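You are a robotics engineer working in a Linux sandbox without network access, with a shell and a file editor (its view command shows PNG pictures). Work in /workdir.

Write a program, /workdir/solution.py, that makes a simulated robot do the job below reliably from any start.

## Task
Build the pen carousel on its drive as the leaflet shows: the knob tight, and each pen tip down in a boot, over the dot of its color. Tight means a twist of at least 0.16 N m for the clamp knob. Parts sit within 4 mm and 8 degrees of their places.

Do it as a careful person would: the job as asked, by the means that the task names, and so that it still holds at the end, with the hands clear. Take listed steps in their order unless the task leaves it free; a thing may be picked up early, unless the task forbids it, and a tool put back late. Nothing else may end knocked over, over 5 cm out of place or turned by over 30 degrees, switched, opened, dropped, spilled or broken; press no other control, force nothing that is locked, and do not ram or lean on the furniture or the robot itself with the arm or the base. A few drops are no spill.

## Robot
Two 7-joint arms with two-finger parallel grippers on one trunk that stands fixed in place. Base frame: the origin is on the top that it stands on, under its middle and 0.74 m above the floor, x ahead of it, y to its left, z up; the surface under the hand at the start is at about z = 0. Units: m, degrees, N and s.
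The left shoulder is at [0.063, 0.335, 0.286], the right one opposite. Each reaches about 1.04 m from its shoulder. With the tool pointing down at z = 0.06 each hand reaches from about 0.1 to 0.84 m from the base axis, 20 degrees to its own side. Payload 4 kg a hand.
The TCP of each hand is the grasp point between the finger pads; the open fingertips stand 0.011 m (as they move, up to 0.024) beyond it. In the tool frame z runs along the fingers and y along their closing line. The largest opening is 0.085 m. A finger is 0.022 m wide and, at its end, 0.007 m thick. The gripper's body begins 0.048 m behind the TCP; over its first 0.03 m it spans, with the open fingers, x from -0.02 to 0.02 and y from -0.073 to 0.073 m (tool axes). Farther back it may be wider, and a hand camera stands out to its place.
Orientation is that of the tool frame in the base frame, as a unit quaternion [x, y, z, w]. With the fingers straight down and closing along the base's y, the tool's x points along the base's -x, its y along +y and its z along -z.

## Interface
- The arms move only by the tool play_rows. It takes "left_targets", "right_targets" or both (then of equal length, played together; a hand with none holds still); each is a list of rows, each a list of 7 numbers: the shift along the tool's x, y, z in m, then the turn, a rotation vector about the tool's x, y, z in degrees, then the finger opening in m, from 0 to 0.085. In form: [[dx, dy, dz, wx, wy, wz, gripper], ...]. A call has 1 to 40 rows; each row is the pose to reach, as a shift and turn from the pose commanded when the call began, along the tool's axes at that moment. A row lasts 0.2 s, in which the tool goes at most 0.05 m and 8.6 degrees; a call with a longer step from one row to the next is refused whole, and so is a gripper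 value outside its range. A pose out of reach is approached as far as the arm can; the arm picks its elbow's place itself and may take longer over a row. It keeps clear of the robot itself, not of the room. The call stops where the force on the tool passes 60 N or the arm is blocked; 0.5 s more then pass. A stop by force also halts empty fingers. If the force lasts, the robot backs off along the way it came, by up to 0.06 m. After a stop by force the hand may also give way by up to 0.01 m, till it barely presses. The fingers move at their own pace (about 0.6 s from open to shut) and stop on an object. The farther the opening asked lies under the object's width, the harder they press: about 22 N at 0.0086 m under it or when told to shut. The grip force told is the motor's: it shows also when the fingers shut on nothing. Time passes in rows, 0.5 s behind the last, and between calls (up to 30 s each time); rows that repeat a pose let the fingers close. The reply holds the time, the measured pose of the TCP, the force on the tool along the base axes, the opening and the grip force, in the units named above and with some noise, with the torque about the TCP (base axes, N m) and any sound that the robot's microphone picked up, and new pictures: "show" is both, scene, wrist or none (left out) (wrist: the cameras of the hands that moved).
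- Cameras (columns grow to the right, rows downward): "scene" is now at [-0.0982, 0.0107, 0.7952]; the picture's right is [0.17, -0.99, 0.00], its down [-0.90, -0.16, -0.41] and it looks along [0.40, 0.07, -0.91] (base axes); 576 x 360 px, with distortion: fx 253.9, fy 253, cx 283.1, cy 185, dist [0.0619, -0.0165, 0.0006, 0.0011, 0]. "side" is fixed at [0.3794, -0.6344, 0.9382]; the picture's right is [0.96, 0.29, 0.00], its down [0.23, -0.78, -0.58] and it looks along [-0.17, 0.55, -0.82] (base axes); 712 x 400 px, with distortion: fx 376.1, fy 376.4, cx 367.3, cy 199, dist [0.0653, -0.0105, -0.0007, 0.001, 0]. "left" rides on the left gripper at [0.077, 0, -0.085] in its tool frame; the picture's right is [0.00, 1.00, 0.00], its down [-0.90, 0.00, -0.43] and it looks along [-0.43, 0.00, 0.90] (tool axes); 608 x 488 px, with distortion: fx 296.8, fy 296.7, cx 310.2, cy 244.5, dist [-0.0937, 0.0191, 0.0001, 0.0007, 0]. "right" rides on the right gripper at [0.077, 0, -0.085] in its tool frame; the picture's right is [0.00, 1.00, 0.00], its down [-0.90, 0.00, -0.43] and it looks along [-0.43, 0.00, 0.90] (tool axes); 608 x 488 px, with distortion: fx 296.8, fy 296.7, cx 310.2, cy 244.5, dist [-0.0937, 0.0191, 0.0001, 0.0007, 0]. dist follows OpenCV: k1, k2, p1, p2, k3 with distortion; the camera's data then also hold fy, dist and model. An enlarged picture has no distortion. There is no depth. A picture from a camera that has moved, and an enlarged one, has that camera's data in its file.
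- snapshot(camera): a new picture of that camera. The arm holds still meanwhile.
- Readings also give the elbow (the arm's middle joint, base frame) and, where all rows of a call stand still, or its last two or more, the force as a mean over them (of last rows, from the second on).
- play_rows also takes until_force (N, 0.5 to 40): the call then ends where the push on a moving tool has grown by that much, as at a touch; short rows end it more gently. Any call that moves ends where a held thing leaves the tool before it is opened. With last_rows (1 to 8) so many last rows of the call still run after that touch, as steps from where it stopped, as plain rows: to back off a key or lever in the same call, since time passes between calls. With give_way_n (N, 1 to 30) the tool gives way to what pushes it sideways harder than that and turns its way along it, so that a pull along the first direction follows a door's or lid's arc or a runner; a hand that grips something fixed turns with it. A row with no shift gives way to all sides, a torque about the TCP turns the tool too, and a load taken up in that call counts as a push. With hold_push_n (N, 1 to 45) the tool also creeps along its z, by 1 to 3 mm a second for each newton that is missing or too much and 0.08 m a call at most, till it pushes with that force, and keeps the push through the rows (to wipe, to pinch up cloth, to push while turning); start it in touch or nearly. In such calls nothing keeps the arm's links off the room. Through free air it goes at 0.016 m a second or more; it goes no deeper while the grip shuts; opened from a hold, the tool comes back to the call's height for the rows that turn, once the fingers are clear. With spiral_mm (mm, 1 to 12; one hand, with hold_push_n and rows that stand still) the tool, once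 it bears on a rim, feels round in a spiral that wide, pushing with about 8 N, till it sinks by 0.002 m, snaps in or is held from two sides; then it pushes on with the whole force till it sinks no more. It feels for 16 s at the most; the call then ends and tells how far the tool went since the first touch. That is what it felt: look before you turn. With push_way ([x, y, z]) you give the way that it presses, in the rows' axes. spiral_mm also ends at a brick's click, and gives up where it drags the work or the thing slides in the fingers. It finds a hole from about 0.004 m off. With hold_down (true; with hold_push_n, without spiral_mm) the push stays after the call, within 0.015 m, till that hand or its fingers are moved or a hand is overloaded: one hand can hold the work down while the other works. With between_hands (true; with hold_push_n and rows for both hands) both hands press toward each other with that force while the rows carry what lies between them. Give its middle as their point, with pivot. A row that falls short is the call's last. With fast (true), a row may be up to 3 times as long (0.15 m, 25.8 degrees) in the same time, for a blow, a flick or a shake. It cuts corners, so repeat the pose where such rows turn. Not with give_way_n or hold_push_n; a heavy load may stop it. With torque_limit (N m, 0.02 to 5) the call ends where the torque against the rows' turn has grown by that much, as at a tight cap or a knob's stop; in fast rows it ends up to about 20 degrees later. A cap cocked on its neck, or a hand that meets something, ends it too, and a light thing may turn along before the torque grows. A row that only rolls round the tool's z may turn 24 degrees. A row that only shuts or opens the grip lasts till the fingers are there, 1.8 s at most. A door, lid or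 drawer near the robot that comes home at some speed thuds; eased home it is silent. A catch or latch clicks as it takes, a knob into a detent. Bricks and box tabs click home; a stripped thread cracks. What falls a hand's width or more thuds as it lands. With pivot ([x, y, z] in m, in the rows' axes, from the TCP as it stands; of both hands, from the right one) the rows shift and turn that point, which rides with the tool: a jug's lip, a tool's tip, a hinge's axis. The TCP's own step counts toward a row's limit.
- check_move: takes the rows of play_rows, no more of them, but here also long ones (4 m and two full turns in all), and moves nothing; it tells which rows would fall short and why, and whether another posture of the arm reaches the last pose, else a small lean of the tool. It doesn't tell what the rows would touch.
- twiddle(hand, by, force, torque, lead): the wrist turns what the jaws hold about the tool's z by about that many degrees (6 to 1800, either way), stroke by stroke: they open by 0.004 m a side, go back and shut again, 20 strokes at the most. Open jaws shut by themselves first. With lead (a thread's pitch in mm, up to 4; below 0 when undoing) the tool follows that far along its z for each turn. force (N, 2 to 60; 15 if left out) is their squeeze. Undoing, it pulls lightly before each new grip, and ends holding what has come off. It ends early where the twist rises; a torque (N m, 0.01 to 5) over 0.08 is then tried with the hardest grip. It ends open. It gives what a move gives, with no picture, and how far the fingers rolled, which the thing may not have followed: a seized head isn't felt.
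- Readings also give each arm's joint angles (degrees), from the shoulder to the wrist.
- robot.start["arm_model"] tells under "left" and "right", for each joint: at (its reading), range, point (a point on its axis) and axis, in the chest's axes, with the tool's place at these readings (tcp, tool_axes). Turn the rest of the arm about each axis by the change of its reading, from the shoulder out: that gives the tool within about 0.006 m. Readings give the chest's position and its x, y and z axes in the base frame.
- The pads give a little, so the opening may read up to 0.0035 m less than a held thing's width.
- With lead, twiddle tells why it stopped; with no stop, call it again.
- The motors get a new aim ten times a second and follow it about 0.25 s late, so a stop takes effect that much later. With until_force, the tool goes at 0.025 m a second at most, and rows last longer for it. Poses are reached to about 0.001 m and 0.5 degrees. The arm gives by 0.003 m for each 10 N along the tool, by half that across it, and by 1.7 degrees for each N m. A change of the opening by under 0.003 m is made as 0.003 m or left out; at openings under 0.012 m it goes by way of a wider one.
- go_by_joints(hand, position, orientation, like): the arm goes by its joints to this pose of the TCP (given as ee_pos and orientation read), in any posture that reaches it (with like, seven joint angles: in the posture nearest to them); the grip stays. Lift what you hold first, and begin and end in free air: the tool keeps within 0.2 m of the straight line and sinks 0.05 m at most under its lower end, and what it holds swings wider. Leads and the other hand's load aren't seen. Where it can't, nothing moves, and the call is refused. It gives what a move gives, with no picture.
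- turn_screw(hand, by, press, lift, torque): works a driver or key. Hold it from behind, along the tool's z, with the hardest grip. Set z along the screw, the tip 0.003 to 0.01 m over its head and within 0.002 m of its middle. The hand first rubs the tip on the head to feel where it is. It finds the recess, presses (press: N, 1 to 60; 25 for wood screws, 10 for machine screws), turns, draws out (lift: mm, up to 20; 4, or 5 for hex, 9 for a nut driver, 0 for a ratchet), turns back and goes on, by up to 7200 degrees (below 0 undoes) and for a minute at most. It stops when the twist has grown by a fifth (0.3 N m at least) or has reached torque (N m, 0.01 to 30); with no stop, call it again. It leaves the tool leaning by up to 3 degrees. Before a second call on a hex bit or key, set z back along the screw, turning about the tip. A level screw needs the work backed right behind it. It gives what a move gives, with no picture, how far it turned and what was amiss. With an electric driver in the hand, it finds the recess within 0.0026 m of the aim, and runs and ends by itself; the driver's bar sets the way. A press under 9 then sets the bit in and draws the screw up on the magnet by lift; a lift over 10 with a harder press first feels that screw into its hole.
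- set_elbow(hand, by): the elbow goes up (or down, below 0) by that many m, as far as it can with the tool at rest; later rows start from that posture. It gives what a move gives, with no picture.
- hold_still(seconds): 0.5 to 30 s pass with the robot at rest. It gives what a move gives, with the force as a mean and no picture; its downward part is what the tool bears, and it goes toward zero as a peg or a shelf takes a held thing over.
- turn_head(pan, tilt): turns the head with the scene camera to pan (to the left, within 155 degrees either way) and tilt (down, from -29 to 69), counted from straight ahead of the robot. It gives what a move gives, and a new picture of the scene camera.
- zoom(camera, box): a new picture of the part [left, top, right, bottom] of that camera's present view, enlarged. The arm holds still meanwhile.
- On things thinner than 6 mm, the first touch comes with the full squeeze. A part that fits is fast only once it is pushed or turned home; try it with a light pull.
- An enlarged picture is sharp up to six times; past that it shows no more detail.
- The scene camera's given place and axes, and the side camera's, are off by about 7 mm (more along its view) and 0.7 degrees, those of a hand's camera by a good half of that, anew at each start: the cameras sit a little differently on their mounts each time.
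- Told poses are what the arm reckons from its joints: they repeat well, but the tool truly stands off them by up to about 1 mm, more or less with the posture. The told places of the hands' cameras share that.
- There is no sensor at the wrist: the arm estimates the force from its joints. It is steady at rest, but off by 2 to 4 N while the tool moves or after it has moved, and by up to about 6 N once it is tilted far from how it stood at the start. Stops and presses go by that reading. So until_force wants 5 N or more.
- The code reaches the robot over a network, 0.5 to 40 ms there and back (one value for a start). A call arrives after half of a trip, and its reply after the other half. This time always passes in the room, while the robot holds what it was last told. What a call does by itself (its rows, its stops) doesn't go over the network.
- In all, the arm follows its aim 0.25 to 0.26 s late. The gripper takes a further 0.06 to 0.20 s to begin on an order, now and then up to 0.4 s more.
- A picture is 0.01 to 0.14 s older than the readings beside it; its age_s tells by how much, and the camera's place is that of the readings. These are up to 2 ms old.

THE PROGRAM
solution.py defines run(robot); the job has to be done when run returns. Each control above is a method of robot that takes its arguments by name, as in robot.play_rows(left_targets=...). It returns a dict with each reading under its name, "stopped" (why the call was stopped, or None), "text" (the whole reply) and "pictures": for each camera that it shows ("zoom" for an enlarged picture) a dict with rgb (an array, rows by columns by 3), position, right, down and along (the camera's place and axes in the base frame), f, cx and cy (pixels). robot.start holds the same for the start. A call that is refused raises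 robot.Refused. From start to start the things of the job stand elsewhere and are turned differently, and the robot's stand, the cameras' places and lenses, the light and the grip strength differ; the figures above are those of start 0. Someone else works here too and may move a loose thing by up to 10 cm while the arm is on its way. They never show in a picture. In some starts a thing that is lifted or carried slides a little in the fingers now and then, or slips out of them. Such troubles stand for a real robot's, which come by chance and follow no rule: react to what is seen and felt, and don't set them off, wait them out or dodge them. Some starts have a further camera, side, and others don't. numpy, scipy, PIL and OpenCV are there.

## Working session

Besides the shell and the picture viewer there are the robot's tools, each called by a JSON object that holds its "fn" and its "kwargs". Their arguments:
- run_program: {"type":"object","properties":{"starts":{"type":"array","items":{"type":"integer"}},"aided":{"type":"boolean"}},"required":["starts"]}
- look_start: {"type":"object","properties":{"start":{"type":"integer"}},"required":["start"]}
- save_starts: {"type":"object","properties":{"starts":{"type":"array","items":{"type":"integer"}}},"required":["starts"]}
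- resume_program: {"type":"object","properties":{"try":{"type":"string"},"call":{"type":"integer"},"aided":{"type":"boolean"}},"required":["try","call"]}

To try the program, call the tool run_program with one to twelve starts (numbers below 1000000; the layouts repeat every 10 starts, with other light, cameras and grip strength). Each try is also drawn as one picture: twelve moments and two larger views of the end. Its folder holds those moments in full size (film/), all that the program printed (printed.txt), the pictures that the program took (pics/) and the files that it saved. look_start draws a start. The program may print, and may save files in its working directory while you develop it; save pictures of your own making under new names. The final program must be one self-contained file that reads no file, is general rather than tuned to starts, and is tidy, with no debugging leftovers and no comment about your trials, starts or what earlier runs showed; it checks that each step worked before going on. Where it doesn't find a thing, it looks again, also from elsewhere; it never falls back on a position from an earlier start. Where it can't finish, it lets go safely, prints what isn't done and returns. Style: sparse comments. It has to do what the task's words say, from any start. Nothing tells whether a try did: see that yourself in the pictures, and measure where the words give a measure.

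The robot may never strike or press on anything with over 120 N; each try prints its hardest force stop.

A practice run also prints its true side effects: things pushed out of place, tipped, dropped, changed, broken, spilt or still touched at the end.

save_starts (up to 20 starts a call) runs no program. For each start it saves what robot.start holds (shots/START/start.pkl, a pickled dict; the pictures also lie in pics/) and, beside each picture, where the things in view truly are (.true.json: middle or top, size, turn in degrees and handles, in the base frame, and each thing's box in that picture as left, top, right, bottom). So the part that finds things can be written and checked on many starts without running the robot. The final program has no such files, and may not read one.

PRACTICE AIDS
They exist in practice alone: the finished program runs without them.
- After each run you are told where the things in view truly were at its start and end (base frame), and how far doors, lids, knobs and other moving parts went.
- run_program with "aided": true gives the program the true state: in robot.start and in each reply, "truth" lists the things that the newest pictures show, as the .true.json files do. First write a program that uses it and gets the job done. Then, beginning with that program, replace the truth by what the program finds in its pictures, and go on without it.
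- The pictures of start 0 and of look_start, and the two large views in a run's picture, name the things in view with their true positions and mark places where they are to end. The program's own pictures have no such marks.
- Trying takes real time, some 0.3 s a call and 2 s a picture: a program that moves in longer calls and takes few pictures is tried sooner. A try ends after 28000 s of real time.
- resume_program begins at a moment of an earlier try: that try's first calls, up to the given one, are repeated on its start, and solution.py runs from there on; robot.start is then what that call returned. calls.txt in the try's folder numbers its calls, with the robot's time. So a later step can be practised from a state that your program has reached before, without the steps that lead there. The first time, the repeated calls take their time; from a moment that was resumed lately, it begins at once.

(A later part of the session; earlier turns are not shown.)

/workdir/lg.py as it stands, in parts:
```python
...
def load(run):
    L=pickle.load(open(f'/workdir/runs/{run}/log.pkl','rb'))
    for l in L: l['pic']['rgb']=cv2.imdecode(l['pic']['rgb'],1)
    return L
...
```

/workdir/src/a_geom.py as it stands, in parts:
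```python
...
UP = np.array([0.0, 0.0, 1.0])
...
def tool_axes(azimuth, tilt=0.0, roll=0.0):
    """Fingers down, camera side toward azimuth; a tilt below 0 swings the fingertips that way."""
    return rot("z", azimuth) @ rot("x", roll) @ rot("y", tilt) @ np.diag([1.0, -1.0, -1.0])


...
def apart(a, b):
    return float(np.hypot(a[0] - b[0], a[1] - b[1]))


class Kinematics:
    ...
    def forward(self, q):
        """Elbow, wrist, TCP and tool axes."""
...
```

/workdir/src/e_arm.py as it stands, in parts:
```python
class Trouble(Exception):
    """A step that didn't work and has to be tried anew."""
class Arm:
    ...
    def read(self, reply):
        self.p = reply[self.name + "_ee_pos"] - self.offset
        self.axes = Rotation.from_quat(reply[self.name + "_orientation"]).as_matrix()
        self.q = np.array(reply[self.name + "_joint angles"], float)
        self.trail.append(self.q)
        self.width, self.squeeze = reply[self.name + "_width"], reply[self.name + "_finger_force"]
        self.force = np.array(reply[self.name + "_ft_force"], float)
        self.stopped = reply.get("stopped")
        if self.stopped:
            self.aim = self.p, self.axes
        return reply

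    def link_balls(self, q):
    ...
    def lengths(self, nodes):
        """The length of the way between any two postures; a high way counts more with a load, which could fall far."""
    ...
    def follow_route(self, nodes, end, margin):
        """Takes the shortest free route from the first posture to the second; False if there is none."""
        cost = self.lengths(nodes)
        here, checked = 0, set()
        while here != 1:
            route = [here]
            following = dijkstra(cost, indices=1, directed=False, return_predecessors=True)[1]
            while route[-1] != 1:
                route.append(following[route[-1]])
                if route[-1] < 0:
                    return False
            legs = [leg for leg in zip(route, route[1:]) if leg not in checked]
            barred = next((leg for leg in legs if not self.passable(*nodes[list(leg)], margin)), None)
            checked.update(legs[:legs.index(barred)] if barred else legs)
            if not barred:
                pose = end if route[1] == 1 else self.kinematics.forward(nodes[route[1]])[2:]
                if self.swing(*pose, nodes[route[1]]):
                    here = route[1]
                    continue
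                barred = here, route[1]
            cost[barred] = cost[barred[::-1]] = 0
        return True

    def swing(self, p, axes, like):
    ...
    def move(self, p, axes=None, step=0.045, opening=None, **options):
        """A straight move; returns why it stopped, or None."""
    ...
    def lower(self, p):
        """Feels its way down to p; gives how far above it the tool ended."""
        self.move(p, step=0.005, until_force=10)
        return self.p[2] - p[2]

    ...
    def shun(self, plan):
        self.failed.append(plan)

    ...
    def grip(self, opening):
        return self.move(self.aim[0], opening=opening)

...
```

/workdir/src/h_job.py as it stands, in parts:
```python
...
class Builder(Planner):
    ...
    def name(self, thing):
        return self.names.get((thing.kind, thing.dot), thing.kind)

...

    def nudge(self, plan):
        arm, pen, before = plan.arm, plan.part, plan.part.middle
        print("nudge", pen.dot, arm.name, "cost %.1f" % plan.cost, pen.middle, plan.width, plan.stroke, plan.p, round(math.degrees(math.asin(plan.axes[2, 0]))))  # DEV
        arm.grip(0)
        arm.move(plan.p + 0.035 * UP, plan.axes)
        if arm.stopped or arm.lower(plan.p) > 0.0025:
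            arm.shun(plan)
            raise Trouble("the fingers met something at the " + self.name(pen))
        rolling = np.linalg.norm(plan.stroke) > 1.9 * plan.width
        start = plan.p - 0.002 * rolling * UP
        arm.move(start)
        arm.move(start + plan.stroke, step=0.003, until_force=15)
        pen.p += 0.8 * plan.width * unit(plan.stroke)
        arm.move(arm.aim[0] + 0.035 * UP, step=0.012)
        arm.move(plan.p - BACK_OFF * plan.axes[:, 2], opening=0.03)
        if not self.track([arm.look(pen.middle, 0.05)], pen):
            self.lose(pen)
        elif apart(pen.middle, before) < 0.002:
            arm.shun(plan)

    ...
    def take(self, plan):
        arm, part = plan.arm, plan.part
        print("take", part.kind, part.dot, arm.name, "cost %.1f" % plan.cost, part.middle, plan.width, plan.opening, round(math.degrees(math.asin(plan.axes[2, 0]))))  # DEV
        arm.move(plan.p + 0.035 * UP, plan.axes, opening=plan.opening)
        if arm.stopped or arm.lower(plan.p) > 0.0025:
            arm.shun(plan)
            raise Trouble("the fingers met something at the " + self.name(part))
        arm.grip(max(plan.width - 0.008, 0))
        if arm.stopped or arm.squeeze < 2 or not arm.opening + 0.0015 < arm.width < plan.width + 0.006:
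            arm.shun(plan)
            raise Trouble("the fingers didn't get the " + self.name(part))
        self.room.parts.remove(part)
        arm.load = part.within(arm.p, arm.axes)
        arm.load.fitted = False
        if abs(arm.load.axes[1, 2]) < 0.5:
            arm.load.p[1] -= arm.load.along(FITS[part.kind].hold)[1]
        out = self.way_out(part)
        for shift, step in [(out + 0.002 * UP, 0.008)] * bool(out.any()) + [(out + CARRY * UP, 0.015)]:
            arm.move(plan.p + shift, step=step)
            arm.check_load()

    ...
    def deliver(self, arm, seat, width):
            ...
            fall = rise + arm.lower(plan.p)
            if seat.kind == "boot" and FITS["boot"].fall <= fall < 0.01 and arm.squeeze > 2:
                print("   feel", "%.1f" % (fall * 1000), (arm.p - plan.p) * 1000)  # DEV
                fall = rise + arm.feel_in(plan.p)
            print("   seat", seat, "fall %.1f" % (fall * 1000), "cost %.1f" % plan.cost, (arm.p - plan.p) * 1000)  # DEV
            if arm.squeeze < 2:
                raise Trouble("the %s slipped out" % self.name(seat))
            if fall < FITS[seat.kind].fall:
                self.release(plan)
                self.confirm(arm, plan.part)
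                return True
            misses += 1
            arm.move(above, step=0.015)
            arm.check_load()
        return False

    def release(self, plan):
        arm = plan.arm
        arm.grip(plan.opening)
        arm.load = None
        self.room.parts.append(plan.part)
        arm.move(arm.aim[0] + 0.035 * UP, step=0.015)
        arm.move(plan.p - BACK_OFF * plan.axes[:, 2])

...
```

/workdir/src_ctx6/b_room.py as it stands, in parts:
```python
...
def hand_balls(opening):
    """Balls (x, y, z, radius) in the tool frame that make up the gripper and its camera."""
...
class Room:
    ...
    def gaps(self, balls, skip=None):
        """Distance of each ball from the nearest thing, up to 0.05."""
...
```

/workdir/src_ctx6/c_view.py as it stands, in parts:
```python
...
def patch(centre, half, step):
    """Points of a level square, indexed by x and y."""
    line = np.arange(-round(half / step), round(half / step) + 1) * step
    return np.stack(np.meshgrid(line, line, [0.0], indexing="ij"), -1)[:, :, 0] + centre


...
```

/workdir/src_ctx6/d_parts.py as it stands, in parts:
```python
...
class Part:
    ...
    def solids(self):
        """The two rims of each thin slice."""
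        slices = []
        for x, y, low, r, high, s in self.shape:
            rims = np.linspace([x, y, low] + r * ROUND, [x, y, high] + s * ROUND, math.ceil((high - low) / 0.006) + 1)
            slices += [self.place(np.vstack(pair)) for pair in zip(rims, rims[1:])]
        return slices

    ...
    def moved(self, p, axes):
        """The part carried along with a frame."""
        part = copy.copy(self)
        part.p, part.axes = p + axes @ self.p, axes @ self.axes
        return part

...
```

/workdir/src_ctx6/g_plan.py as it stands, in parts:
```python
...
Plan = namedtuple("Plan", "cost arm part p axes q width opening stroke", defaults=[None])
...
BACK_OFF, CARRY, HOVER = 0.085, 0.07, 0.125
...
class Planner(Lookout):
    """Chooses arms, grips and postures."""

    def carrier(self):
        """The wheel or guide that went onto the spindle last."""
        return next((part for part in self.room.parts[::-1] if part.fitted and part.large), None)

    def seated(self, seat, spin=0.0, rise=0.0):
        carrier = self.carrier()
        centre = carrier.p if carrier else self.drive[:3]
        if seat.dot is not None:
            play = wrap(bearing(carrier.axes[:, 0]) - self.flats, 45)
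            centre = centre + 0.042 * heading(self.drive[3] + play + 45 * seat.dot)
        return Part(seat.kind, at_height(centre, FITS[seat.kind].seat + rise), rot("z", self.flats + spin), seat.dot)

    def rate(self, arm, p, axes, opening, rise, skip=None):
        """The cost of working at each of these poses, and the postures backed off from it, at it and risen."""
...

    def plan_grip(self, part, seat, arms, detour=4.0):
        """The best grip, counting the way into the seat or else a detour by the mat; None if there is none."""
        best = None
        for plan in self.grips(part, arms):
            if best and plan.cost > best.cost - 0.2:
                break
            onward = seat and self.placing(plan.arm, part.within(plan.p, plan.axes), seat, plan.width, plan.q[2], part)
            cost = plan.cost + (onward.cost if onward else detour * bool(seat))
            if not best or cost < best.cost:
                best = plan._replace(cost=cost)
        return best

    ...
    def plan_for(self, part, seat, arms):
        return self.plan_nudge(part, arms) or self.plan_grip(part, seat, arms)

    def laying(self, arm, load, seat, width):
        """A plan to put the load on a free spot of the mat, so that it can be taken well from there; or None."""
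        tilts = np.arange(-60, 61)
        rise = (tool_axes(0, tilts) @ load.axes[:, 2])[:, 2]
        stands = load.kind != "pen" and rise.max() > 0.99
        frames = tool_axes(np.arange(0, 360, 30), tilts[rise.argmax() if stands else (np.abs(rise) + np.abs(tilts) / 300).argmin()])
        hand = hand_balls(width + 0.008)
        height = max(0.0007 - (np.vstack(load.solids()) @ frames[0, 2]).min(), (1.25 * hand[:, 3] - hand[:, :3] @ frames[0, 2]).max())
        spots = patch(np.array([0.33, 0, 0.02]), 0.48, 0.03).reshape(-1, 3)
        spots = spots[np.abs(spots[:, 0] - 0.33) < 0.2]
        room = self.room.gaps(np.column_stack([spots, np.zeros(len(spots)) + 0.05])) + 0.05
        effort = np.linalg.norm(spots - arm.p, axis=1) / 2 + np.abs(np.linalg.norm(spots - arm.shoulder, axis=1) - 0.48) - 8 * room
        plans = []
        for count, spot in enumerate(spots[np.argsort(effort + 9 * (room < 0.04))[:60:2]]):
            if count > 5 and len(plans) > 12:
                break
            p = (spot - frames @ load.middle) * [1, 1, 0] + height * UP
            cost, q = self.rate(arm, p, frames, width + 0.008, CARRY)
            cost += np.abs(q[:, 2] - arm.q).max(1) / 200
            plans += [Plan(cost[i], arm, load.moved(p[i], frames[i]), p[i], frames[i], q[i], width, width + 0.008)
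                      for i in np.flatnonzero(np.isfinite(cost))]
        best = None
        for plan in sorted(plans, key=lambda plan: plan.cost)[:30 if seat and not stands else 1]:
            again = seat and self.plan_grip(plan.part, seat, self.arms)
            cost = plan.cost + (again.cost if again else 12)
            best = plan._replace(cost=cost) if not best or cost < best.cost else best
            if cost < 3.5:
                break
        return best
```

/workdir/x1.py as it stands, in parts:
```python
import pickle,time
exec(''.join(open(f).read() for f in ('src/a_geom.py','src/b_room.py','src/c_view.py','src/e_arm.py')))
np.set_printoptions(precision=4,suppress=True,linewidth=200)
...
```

```bash
cd /workdir && cp -r src src_ctx7 && python - <<'E'
import re
def sub(f,a,b):
    s=open('src/'+f).read(); assert s.count(a)==1,(f,a,s.count(a)); open('src/'+f,'w').write(s.replace(a,b))
sub('e_arm.py','''        if self.stopped:
            self.aim = self.p, self.axes
        return reply
''','''        if self.stopped or "approached as far as" in reply.get("text", ""):
            self.aim = self.p, self.axes
''')
sub('e_arm.py','''        cost = self.lengths(nodes)
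        here, checked = 0, set()
''','''        cost, alike = self.lengths(nodes), np.abs(nodes - nodes[:, None]).max(-1) < 15
        here, checked, refusals = 0, set(), np.zeros(len(nodes))
''')
sub('e_arm.py','''            if not barred:
                pose = end if route[1] == 1 else self.kinematics.forward(nodes[route[1]])[2:]
                if self.swing(*pose, nodes[route[1]]):
                    here = route[1]
                    continue
                barred = here, route[1]
            cost[barred] = cost[barred[::-1]] = 0
        return True
''','''            stop = route[1]
            if barred:
                cost[barred] = cost[barred[::-1]] = 0
            elif self.swing(*(end if stop == 1 else self.kinematics.forward(nodes[stop])[2:]), nodes[stop]):
                here = stop
            else:
                refusals += alike[stop]
                refused = np.outer(alike[here] | (refusals[stop] > 2), alike[stop])
                cost[refused | refused.T] = 0
        return True
''')
s=open('src/g_plan.py').read()
s=s[:s.index('    def laying(')]+'''    def free_spots(self, arm):
        """Spots of the mat that lie well apart, the roomiest and handiest first."""
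        spots = patch(np.array([0.33, 0, 0.02]), 0.48, 0.03).reshape(-1, 3)
        spots = spots[np.abs(spots[:, 0] - 0.33) < 0.2]
        room = self.room.gaps(np.column_stack([spots, np.full(len(spots), 0.05)])) + 0.05
        stretch = np.abs(np.linalg.norm(spots - arm.shoulder, axis=1) - 0.48)
        effort = np.linalg.norm(spots - arm.p, axis=1) / 2 + stretch - 8 * room
        chosen = []
        for i in np.argsort(effort):
            if room[i] > 0.03 and all(apart(spots[i], other) > 0.08 for other in chosen):
                chosen.append(spots[i])
        return chosen

    def laying(self, arm, load, seat, width):
        """A plan to put the load on a free spot of the mat, so that it can be taken well from there; or None."""
        tilts = np.arange(-60, 61)
        rise = (tool_axes(0, tilts) @ load.axes[:, 2])[:, 2]
        stands = load.kind != "pen" and rise.max() > 0.99
        tilt = tilts[rise.argmax() if stands else (np.abs(rise) + np.abs(tilts) / 300).argmin()]
        frames, hand = tool_axes(np.arange(0, 360, 30), tilt), hand_balls(width + 0.008)
        height = max(0.0007 - (np.vstack(load.solids()) @ frames[0, 2]).min(),
                     (1.25 * hand[:, 3] - hand[:, :3] @ frames[0, 2]).max())
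        best, enough = None, 3.0
        for spot in self.free_spots(arm):
            p = (spot - frames @ load.middle) * [1, 1, 0] + height * UP
            cost, q = self.rate(arm, p, frames, width + 0.008, CARRY)
            cost += np.abs(q[:, 2] - arm.q).max(1) / 200
            for i in np.argsort(cost)[:np.isfinite(cost).sum()]:
                laid = load.moved(p[i], frames[i])
                again = self.plan_grip(laid, seat, self.arms, 12)
                total = cost[i] + (again.cost if again else 15)
                if not best or total < best.cost:
                    best = Plan(total, arm, laid, p[i], frames[i], q[i], width, width + 0.008)
                enough += 0.1
                if best.cost < enough:
                    return best
        return best
'''
open('src/g_plan.py','w').write(s)
sub('g_plan.py','''    def plan_grip(self, part, seat, arms, detour=4.0):''','''    def plan_grip(self, part, seat, arms, detour):''')
sub('g_plan.py','''or self.plan_grip(part, seat, arms)
''','''or self.plan_grip(part, seat, arms, 4 + 3 * self.laid[seat])
''')
sub('g_plan.py','''    """Chooses arms, grips and postures."""
''','''    """Chooses arms, grips and postures."""

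    def __init__(self, robot):
        super().__init__(robot)
        self.laid = Counter()
''')
sub('h_job.py','''        self.release(plan)
        plan.part.p[2] -=''','''        self.release(plan)
        self.laid[seat] += 1
        plan.part.p[2] -=''')
sub('h_job.py','''    def nudge(self, plan):
''','''    def descend(self, plan):
        """Goes to a plan's pose from straight above it."""
        arm = plan.arm
        arm.move(plan.p + 0.035 * UP, plan.axes, opening=plan.opening)
        if arm.stopped or arm.lower(plan.p) > 0.0025 or apart(arm.p, plan.p) > 0.003:
            arm.shun(plan)
            raise Trouble("the fingers didn't get down to the " + self.name(plan.part))

    def nudge(self, plan):
''')
sub('h_job.py','''        arm.move(plan.p + 0.035 * UP, plan.axes)
        if arm.stopped or arm.lower(plan.p) > 0.0025:
            arm.shun(plan)
            raise Trouble("the fingers met something at the " + self.name(pen))
''','''        self.descend(plan)
''')
sub('h_job.py','''        arm.move(plan.p + 0.035 * UP, plan.axes, opening=plan.opening)
        if arm.stopped or arm.lower(plan.p) > 0.0025:
            arm.shun(plan)
            raise Trouble("the fingers met something at the " + self.name(part))
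        arm.grip(max''','''        self.descend(plan)
        arm.grip(max''')
E
grep -n "self.read(\|arm.read(\|= .*\.read(" src/*.py; ./mk.sh; cat x10.py; cat sim.py | head -70
```

```text
src/e_arm.py:15:        self.read(robot.start)
src/e_arm.py:148:            self.read(self.robot.go_by_joints(hand=self.name, position=(p + self.offset).tolist(), like=like.tolist(),
src/e_arm.py:180:        self.read(self.robot.play_rows(**{self.name + "_targets": rows}, **options))
src/h_job.py:285:            arm.read(self.robot.twiddle(hand=arm.name, by=900, force=15, torque=KNOB_TORQUE, lead=1))
# whole job on the kinematic stand-in
from x9 import *
import types
class Dry(Builder):
    def survey(s): pass
    def track(s,views,part): return True
    def check_colour(s,*a): pass
    def sight(s,*a): pass
    def look_at_load(s,arm): return True
    def look_at_carrier(s,arm): pass
    def confirm(s,arm,part): part.p[2]=FITS[part.kind].seat; part.fitted=True
    def review(s,kind): return len(s.circle(at_height(s.drive,.05)))==3
    def tighten(s): next(p for p in s.room.parts if p.kind=='knob').p[2]=.09
Arm.look=Arm.zoom=lambda s,*a:types.SimpleNamespace(place=s.p+s.axes@LENS)
for k in map(int,sys.argv[1:]):
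    job=setup(k,Dry); job.robot.arms={a.name:a for a in job.arms}; t=time.time()
    for a in job.arms: a.palette=types.SimpleNamespace(dots=pickle.load(open(f'v/room{k}.pkl','rb'))['dots'])
    try: job.build()
    except Trouble as e: print('FAILED',e)
    print('layout',k,'calls',job.robot.n,'clock',round(job.robot.o['clock']),'cpu',round(time.time()-t),'carry s',len(job.robot.zs)//10,'z pct',np.percentile(job.robot.zs,[25,50,75,90,99]).round(2),'s over .2:',(np.array(job.robot.zs)>.2).sum()//10)
# kinematic stand-in for the robot, to test planning offline
import pickle, numpy as np
from scipy.spatial.transform import Rotation
class Fake:
    class Refused(Exception): pass
    def __init__(s,k):
        s.start=pickle.load(open(f'/workdir/shots/{k}/start.pkl','rb')); s.o=dict(s.start); s.n=0; s.arms={}; s.zs=[]
    def go_by_joints(s,hand,position,orientation,like):
        if s.o[hand+'_finger_force']>2:
            a=np.array(s.o[hand+'_joint angles']); n=int(np.abs(np.array(like)-a).max()/2)+1; s.zs+=list(s.arms[hand].kinematics.forward(np.linspace(a,like,n))[2][:,2])
        o=s.o=dict(s.o); o['clock']+=np.abs(np.array(like)-o[hand+'_joint angles']).max()/20+.5
        o[hand+'_ee_pos']=position; o[hand+'_orientation']=orientation; o[hand+'_joint angles']=like; s.n+=1; o['stopped']=None
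        return o
    def play_rows(s,left_targets=None,right_targets=None,**kw):
        hand='left' if left_targets else 'right'; rows=np.array(left_targets or right_targets); o=s.o=dict(s.o); s.n+=1
        d=np.diff(np.vstack([np.zeros(7),rows]),axis=0); assert np.linalg.norm(d[:,:3],axis=1).max()<=.05 and np.linalg.norm(d[:,3:6],axis=1).max()<=8.6 and len(rows)<=40 and 0<=rows[-1,6]<=.085
        R=Rotation.from_quat(o[hand+'_orientation']); p=np.array(o[hand+'_ee_pos'])+R.apply(rows[-1,:3]); R=R*Rotation.from_rotvec(rows[-1,3:6],degrees=True)
        q,room=s.arms[hand].kinematics.inverse(p+np.zeros((37,1)),R.as_matrix(),np.linspace(-90,90,37)); i=np.abs(q-o[hand+'_joint angles']).max(1).argmin()
        if room[i].min()<0: print('   !! joint limit',q[i].round())
        w=rows[-1,6]; 
        if abs(w-o[hand+'_width'])>1e-6 and not (o[hand+'_finger_force']>2 and w<o[hand+'_width']):
            shut=w<o[hand+'_width']-.004 and np.abs(rows[-1,:3]).max()<1e-6
            o[hand+'_finger_force']=20 if shut else 0; o[hand+'_width']=w+(.002 if shut and (abs(w-.012)<1e-5 or w==0) else .008 if shut else 0)
        o[hand+'_ee_pos']=p.tolist(); o[hand+'_orientation']=R.as_quat().tolist(); o[hand+'_joint angles']=q[i].tolist(); o['clock']+=.2*len(rows)+.5; o['stopped']=None
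        return o
    def twiddle(s,**kw):
        o=s.o=dict(s.o); o['stopped']='the twist at the wrist rose'; o['text']='fingers rolled: 2.0'; return o
```

```bash
cd /workdir
(timeout 560 python x10.py 9 7 0 > v/dry_a.txt 2>&1 &) ; timeout 560 python x10.py 1 2 3 5 > v/dry_b.txt 2>&1; sleep 5; grep -h "layout\|lay \|FAILED\|TROUBLE\|!!\|Error" v/dry_a.txt v/dry_b.txt | cut -c1-150
```

```text
lay [0.45   0.24   0.0089] cost 4.1
lay [ 0.45   -0.24    0.0091] cost 1.3
lay [ 0.45   -0.24    0.0099] cost 3.0
lay [0.42   0.15   0.0089] cost 2.8
lay [ 0.45   -0.42    0.0089] cost 2.2
layout 9 calls 326 clock 655 cpu 89 carry s 109 z pct [0.11 0.14 0.16 0.17 0.21] s over .2: 1
lay [0.15   0.09   0.0089] cost 2.5
lay [0.39   0.09   0.0089] cost 2.2
lay [0.39   0.09   0.0089] cost 2.1
lay [0.39   0.09   0.0089] cost 2.4
lay [ 0.42   -0.48    0.0089] cost 3.4
lay [0.39   0.09   0.0089] cost 3.6
lay [0.39   0.09   0.0122] cost 2.5
layout 7 calls 376 clock 742 cpu 191 carry s 108 z pct [0.1  0.13 0.16 0.18 0.25] s over .2: 5
lay [ 0.42   -0.18    0.0089] cost 2.0
lay [0.45   0.21   0.0089] cost 2.9
lay [0.42   0.21   0.0089] cost 2.3
TROUBLE the fingers have no room at the green pen
TROUBLE Traceback (most recent call last):
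AttributeError: 'types.SimpleNamespace' object has no attribute 'dots'
TROUBLE Traceback (most recent call last):
AttributeError: 'types.SimpleNamespace' object has no attribute 'dots'
TROUBLE Traceback (most recent call last):
AttributeError: 'types.SimpleNamespace' object has no attribute 'dots'
TROUBLE Traceback (most recent call last):
AttributeError: 'types.SimpleNamespace' object has no attribute 'dots'
TROUBLE Traceback (most recent call last):
AttributeError: 'types.SimpleNamespace' object has no attribute 'dots'
TROUBLE Traceback (most recent call last):
AttributeError: 'types.SimpleNamespace' object has no attribute 'dots'
TROUBLE Traceback (most recent call last):
AttributeError: 'types.SimpleNamespace' object has no attribute 'dots'
TROUBLE Traceback (most recent call last):
AttributeError: 'types.SimpleNamespace' object has no attribute 'dots'
TROUBLE Traceback (most recent call last):
AttributeError: 'types.SimpleNamespace' object has no attribute 'dots'
TROUBLE Traceback (most recent call last):
AttributeError: 'types.SimpleNamespace' object has no attribute 'dots'
TROUBLE Traceback (most recent call last):
AttributeError: 'types.SimpleNamespace' object has no attribute 'dots'
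TROUBLE Traceback (most recent call last):
AttributeError: 'types.SimpleNamespace' object has no attribute 'dots'
TROUBLE Traceback (most recent call last):
AttributeError: 'types.SimpleNamespace' object has no attribute 'dots'
TROUBLE Traceback (most recent call last):
AttributeError: 'types.SimpleNamespace' object has no attribute 'dots'
TROUBLE Traceback (most recent call last):
AttributeError: 'types.SimpleNamespace' object has no attribute 'dots'
TROUBLE Traceback (most recent call last):
AttributeError: 'types.SimpleNamespace' object has no attribute 'dots'
TROUBLE Traceback (most recent call last):
AttributeError: 'types.SimpleNamespace' object has no attribute 'dots'
TROUBLE Traceback (most recent call last):
AttributeError: 'types.SimpleNamespace' object has no attribute 'dots'
TROUBLE Traceback (most recent call last):
AttributeError: 'types.SimpleNamespace' object has no attribute 'dots'
TROUBLE Traceback (most recent call last):
AttributeError: 'types.SimpleNamespace' object has no attribute 'dots'
TROUBLE Traceback (most recent call last):
AttributeError: 'types.SimpleNamespace' object has no attribute 'dots'
TROUBLE Traceback (most recent call last):
AttributeError: 'types.SimpleNamespace' object has no attribute 'dots'
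TROUBLE Traceback (most recent call last):
AttributeError: 'types.SimpleNamespace' object has no attribute 'dots'
TROUBLE Traceback (most recent call last):
AttributeError: 'types.SimpleNamespace' object has no attribute 'dots'
TROUBLE Traceback (most recent call last):
AttributeError: 'types.SimpleNamespace' object has no attribute 'dots'
TROUBLE Traceback (most recent call last):
AttributeError: 'types.SimpleNamespace' object has no attribute 'dots'
TROUBLE Traceback (most recent call last):
AttributeError: 'types.SimpleNamespace' object has no attribute 'dots'
TROUBLE Traceback (most recent call last):
AttributeError: 'types.SimpleNamespace' object has no attribute 'dots'
TROUBLE Traceback (most recent call last):
AttributeError: 'types.SimpleNamespace' object has no attribute 'dots'
TROUBLE Traceback (most recent call last):
AttributeError: 'types.SimpleNamespace' object has no attribute 'dots'
AttributeError: 'types.SimpleNamespace' object has no attribute 'dots'
lay [0.39   0.21   0.0089] cost 2.3
lay [ 0.45   -0.39    0.0089] cost 3.6
lay [0.39   0.21   0.0089] cost 2.2
lay [ 0.45   -0.27    0.0089] cost 2.7
lay [0.39   0.21   0.0089] cost 3.7
layout 1 calls 321 clock 626 cpu 82 carry s 103 z pct [0.11 0.14 0.17 0.18 0.22] s over .2: 3
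lay [ 0.45   -0.39    0.0089] cost 3.3
lay [0.39 0.09 0.01] cost 2.3
lay [0.39   0.09   0.0089] cost 2.3
lay [0.39   0.09   0.0102] cost 3.0
lay [ 0.42   -0.27    0.0105] cost 1.5
lay [ 0.42   -0.21    0.0094] cost 2.2
layout 2 calls 348 clock 694 cpu 97 carry s 109 z pct [0.11 0.14 0.17 0.19 0.22] s over .2: 4
lay [ 0.45   -0.21    0.0089] cost 2.9
layout 3 calls 265 clock 529 cpu 60 carry s 84 z pct [0.11 0.13 0.16 0.18 0.22] s over .2: 3
lay [0.15   0.09   0.0089] cost 2.5
lay [ 0.45   -0.3     0.0089] cost 2.2
lay [0.15   0.09   0.0089] cost 2.9
lay [0.42   0.15   0.0093] cost 3.0
lay [0.42   0.15   0.0089] cost 1.3
lay [0.42   0.15   0.0107] cost 4.2
lay [ 0.15   -0.06    0.0089] cost 3.2
layout 5 calls 354 clock 689 cpu 136 carry s 99 z pct [0.1  0.12 0.16 0.17 0.2 ] s over .2: 1
```

```bash
cd /workdir && cat src/c_view.py
```

```text
DRIVE_TOP, DOT_RING, DOT_RADIUS = 0.0263, 0.067, 0.0075
HIDDEN = 9.0


def patch(centre, half, step):
    """Points of a level square, indexed by x and y."""
    line = np.arange(-round(half / step), round(half / step) + 1) * step
    return np.stack(np.meshgrid(line, line, [0.0], indexing="ij"), -1)[:, :, 0] + centre


def sample(image, pixels, border=0):
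    flat = np.asarray(pixels, np.float32).reshape(-1, pixels.shape[-2], 2)
    values = cv2.remap(image, flat, None, cv2.INTER_LINEAR, borderValue=(border,) * 4)
    return values.reshape(pixels.shape[:-1] + image.shape[2:])


class View:
    """An enlarged picture of a hand camera; mount corrects the told place of the camera."""

    def __init__(self, picture, offset, mount, hand):
        self.rgb = np.asarray(picture["rgb"], np.float32)
        told = np.array([picture[key] for key in ("right", "down", "along")]).T
        self.told = picture["position"] - offset, Rotation.from_matrix(told).as_matrix()
        self.focal, self.middle = picture["f"], np.array([picture["cx"], picture["cy"]])
        self.hand = hand
        self.soft = cv2.GaussianBlur(np.sqrt(self.rgb + 6), (0, 0), 1.0)
        self.grain = max(float(np.median(np.linalg.norm(self.soft[2:] - self.soft[:-2], axis=-1))), 0.04)
        self.correct(mount)

    def correct(self, mount):
        place, axes = self.told
        self.place, self.axes = place + axes @ mount[:3], axes @ Rotation.from_rotvec(mount[3:]).as_matrix()

    def depth(self, points):
        return np.maximum((points - self.place) @ self.axes[:, 2], 1e-3)

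    def pixel(self, points):
        return (points - self.place) @ self.axes[:, :2] * (self.focal / self.depth(points))[..., None] + self.middle

    def ground(self, pixels, z):
        rays = (np.asarray(pixels) - self.middle) / self.focal @ self.axes[:, :2].T + self.axes[:, 2]
        return self.place + rays * ((z - self.place[2]) / np.minimum(rays[..., 2:], -0.05))

    def across(self, point):
        """The two directions in which a shift of that point shows."""
        ray = unit(point - self.place)
        side = unit(np.cross(self.axes[:, 1], ray))
        return np.array([side, np.cross(ray, side)])

    def at(self, image, points, border=0):
        return sample(image, self.pixel(points), border)

    def cover(self, solids=()):
        """For each pixel the top of the hand or of the highest of these convex sets of points there, else -1."""
        tops = np.full(self.rgb.shape[:2], -1, np.float32)
        for points in sorted(solids, key=lambda points: points[:, 2].max()):
            points = points[self.depth(points) > 0.03]
            if len(points) > 2:
                outline = cv2.convexHull(np.round(np.clip(self.pixel(points), -1e4, 1e4)).astype(np.int32))
                cv2.fillConvexPoly(tops, outline, float(points[:, 2].max()))
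        balls = self.hand[self.depth(self.hand[:, :3]) > 0.08]
        for pixel, radius in zip(self.pixel(balls[:, :3]), (balls[:, 3] + 0.0015) / self.depth(balls[:, :3])):
            cv2.circle(tops, tuple(np.round(pixel).astype(int).tolist()), int(radius * self.focal), HIDDEN, -1)
        return tops


def dot_places(drive):
    """The dots of a drive at (x, y, z, yaw)."""
    return drive[:3] + DOT_RING * heading(drive[3] + 45 * np.arange(8))


def spot_drive(view):
    """The likeliest ring of eight dots on a white plate, and how clear it is."""
    step = 0.0015
    points = patch(view.ground(np.array(view.rgb.shape[1::-1]) / 2, DRIVE_TOP), min(0.24, 110 / view.focal), step)
    pale = view.at(view.rgb.min(2), points)
    radius = np.linalg.norm(patch(0, 0.012, step), axis=-1)
    core, rim = [cv2.filter2D(pale, -1, (k / k.sum()).astype(np.float32))
                 for k in (radius < 0.0055, (radius > 0.0085) & (radius < 0.0115))]
    dot = np.clip((rim - core) / (rim + 20), 0, 0.5)
    best = (0.0, None)
    for yaw in np.arange(-22.5, 22.5, 2.5):
        shifts = np.round(DOT_RING / step * heading(yaw + 45 * np.arange(8))[:, :2]).astype(int)
        score = np.sort([np.roll(dot, tuple(-s), (0, 1)) for s in shifts], 0)[:3].mean(0)
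        cell = np.unravel_index(score.argmax(), score.shape)
        if score[cell] > best[0]:
            best = float(score[cell]), np.append(points[cell], yaw)
    return best


def find_dots(view, drive):
    """Number, pixel, colour and the plate's colour for each dot that shows whole."""
    found = []
    for k, place in enumerate(dot_places(drive)):
        points = patch(place, 0.016, 0.00025)
        rgb = view.at(view.rgb, points)
        pale = cv2.GaussianBlur(rgb.min(2), (0, 0), 1.5)
        white, dark = np.percentile(pale, 70), np.median(pale[52:77, 52:77])
        labels = ndimage.label(pale < (white + dark) / 2)[0]
        inside = labels == labels[64, 64]
        if not labels[64, 64] or dark > 0.75 * white:
            continue
        middle = points[inside].mean(0)
        radius = np.linalg.norm(points - middle, axis=-1)
        size = math.sqrt(inside.sum() / math.pi) * 0.00025
        if abs(size - DOT_RADIUS) < 0.0007 and radius[inside].max() < size + 0.0007:
            plate = np.median(rgb[(radius > 0.009) & (radius < 0.011)], 0)
            found.append((k, view.pixel(middle), np.median(rgb[radius < 0.005], 0), plate))
    return found


def calibrate(views, drive):
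    """Fits the drive's pose and the camera's mount to the dots in several views; also gives these and the error."""
    def pose(x):
        return np.array([x[0], x[1], DRIVE_TOP, x[2]])

    def errors(x):
        misses = [x[3:] / 0.08]
        for view, found in dots:
            view.correct(x[3:])
            places = dot_places(pose(x))[[dot[0] for dot in found]]
            off = view.pixel(places) - [dot[1] for dot in found]
            misses.append((off * view.depth(places)[:, None] / view.focal).ravel() * 1000)
        return np.concatenate(misses)

    x = np.r_[drive[[0, 1, 3]], np.zeros(6)]
    guesses = [np.append(spot[:3], x[2] + wrap(spot[3] - x[2], 45)) if score > 0.25 else drive
               for score, spot in map(spot_drive, views)]
    for _ in range(2):
        dots = [(view, found) for view, found in zip(views, map(find_dots, views, guesses)) if len(found) >= 4]
        fit = least_squares(errors, x, x_scale=[1, 1, 500] + [1] * 6, loss="soft_l1", f_scale=0.5)
        x, guesses = fit.x, [pose(fit.x)] * len(views)
        for view in views:
            view.correct(x[3:])
    return pose(x), x[3:], [dot for _, found in dots for dot in found], float(np.sqrt(np.mean(fit.fun ** 2)))


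def chroma(rgb):
    """Log colour ratios as complex numbers: the angle is the hue."""
    red, green, blue = np.moveaxis(np.log(rgb + 3), -1, 0)
    return red - green + 1j * (blue - green)


def ramp(value, start, end):
    return np.clip((value - start) / (end - start), 0, 1).astype(np.float32)


def mismatch(colour, others):
    """How unlike a colour is to each of the others, all relative to the mat's brightness."""
    a, b = chroma(60 * np.asarray(colour)), chroma(60 * np.asarray(others))
    hue = np.abs(np.angle(a / (b + 1e-6))) * np.minimum(np.minimum(np.abs(a), np.abs(b)), 1)
    brightness = np.log((np.max(colour) + 0.15) / (np.max(others, -1) + 0.15))
    return np.sqrt((1.5 * hue) ** 2 + (0.4 * (np.abs(a) - np.abs(b))) ** 2 + (0.5 * brightness) ** 2)


def tint_of(tone, brightness):
    """A unit vector of the hue's cosine and sine, darkness and paleness."""
    vivid, pale = ramp(np.abs(tone + 0.05 - 0.13j), 0.33, 0.6), ramp(brightness, 0.85, 1.35)
    hue = np.angle(tone)
    return unit(np.stack([vivid * np.cos(hue), vivid * np.sin(hue), (1 - vivid) * (1 - pale), (1 - vivid) * pale], -1))


class Palette:
    """How one camera shows the drive's plate, its dots and the mat."""

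    def __init__(self, survey, dots):
        plate = np.median([dot[3] / dot[3].mean() for dot in dots if dot[3].max() < 250] or [np.ones(3)], 0)
        self.balance = (1 / plate).astype(np.float32)
        pixels = chroma(np.array([view.rgb[::8, ::8] for view in survey]) * self.balance)
        self.mat = complex(np.median(pixels.real), np.median(pixels.imag))
        self.dots = 2.6 * np.array([np.median([dot[2] / dot[3] for dot in dots if dot[0] == k], 0) for k in range(8)])

    def read(self, view):
        """Adds to a view how far each pixel is mat, its colour relative to the mat's brightness, and its tint."""
        rgb = cv2.GaussianBlur(view.rgb, (0, 0), max(0.8, view.focal / 900)) * self.balance
        tone = chroma(rgb)
        along = tone / self.mat
        plain = (np.abs(along.real - 1) < 0.6) & (np.abs(along.imag) < 0.3)
        small = cv2.resize(np.dstack([plain, plain * along.real, plain * rgb.mean(2)]).astype(np.float32), (38, 30),
                           interpolation=cv2.INTER_AREA)
        small = cv2.GaussianBlur(small, (0, 0), view.focal / 300) + 0.02 * small.mean((0, 1)) + [1e-5, 1e-5, 8e-4]
        local = cv2.resize(small[..., 1:] / small[..., :1], rgb.shape[1::-1])
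        level = along.real / local[..., 0]
        view.mat = ramp(level, 0.3, 0.65) * ramp(level, 2.0, 1.55) * ramp(np.abs(along.imag), 0.7, 0.35)
        view.dots, view.relative = self.dots, (rgb / local[..., 1:]).astype(np.float32)
        view.wood = ramp(np.cos(np.angle(tone) + 0.85), 0.7, 0.85) * ramp(np.abs(tone), 0.15, 0.25)
        view.tint = (tint_of(tone, view.relative.mean(2)) * (1 - view.mat)[..., None]).astype(np.float32)
```

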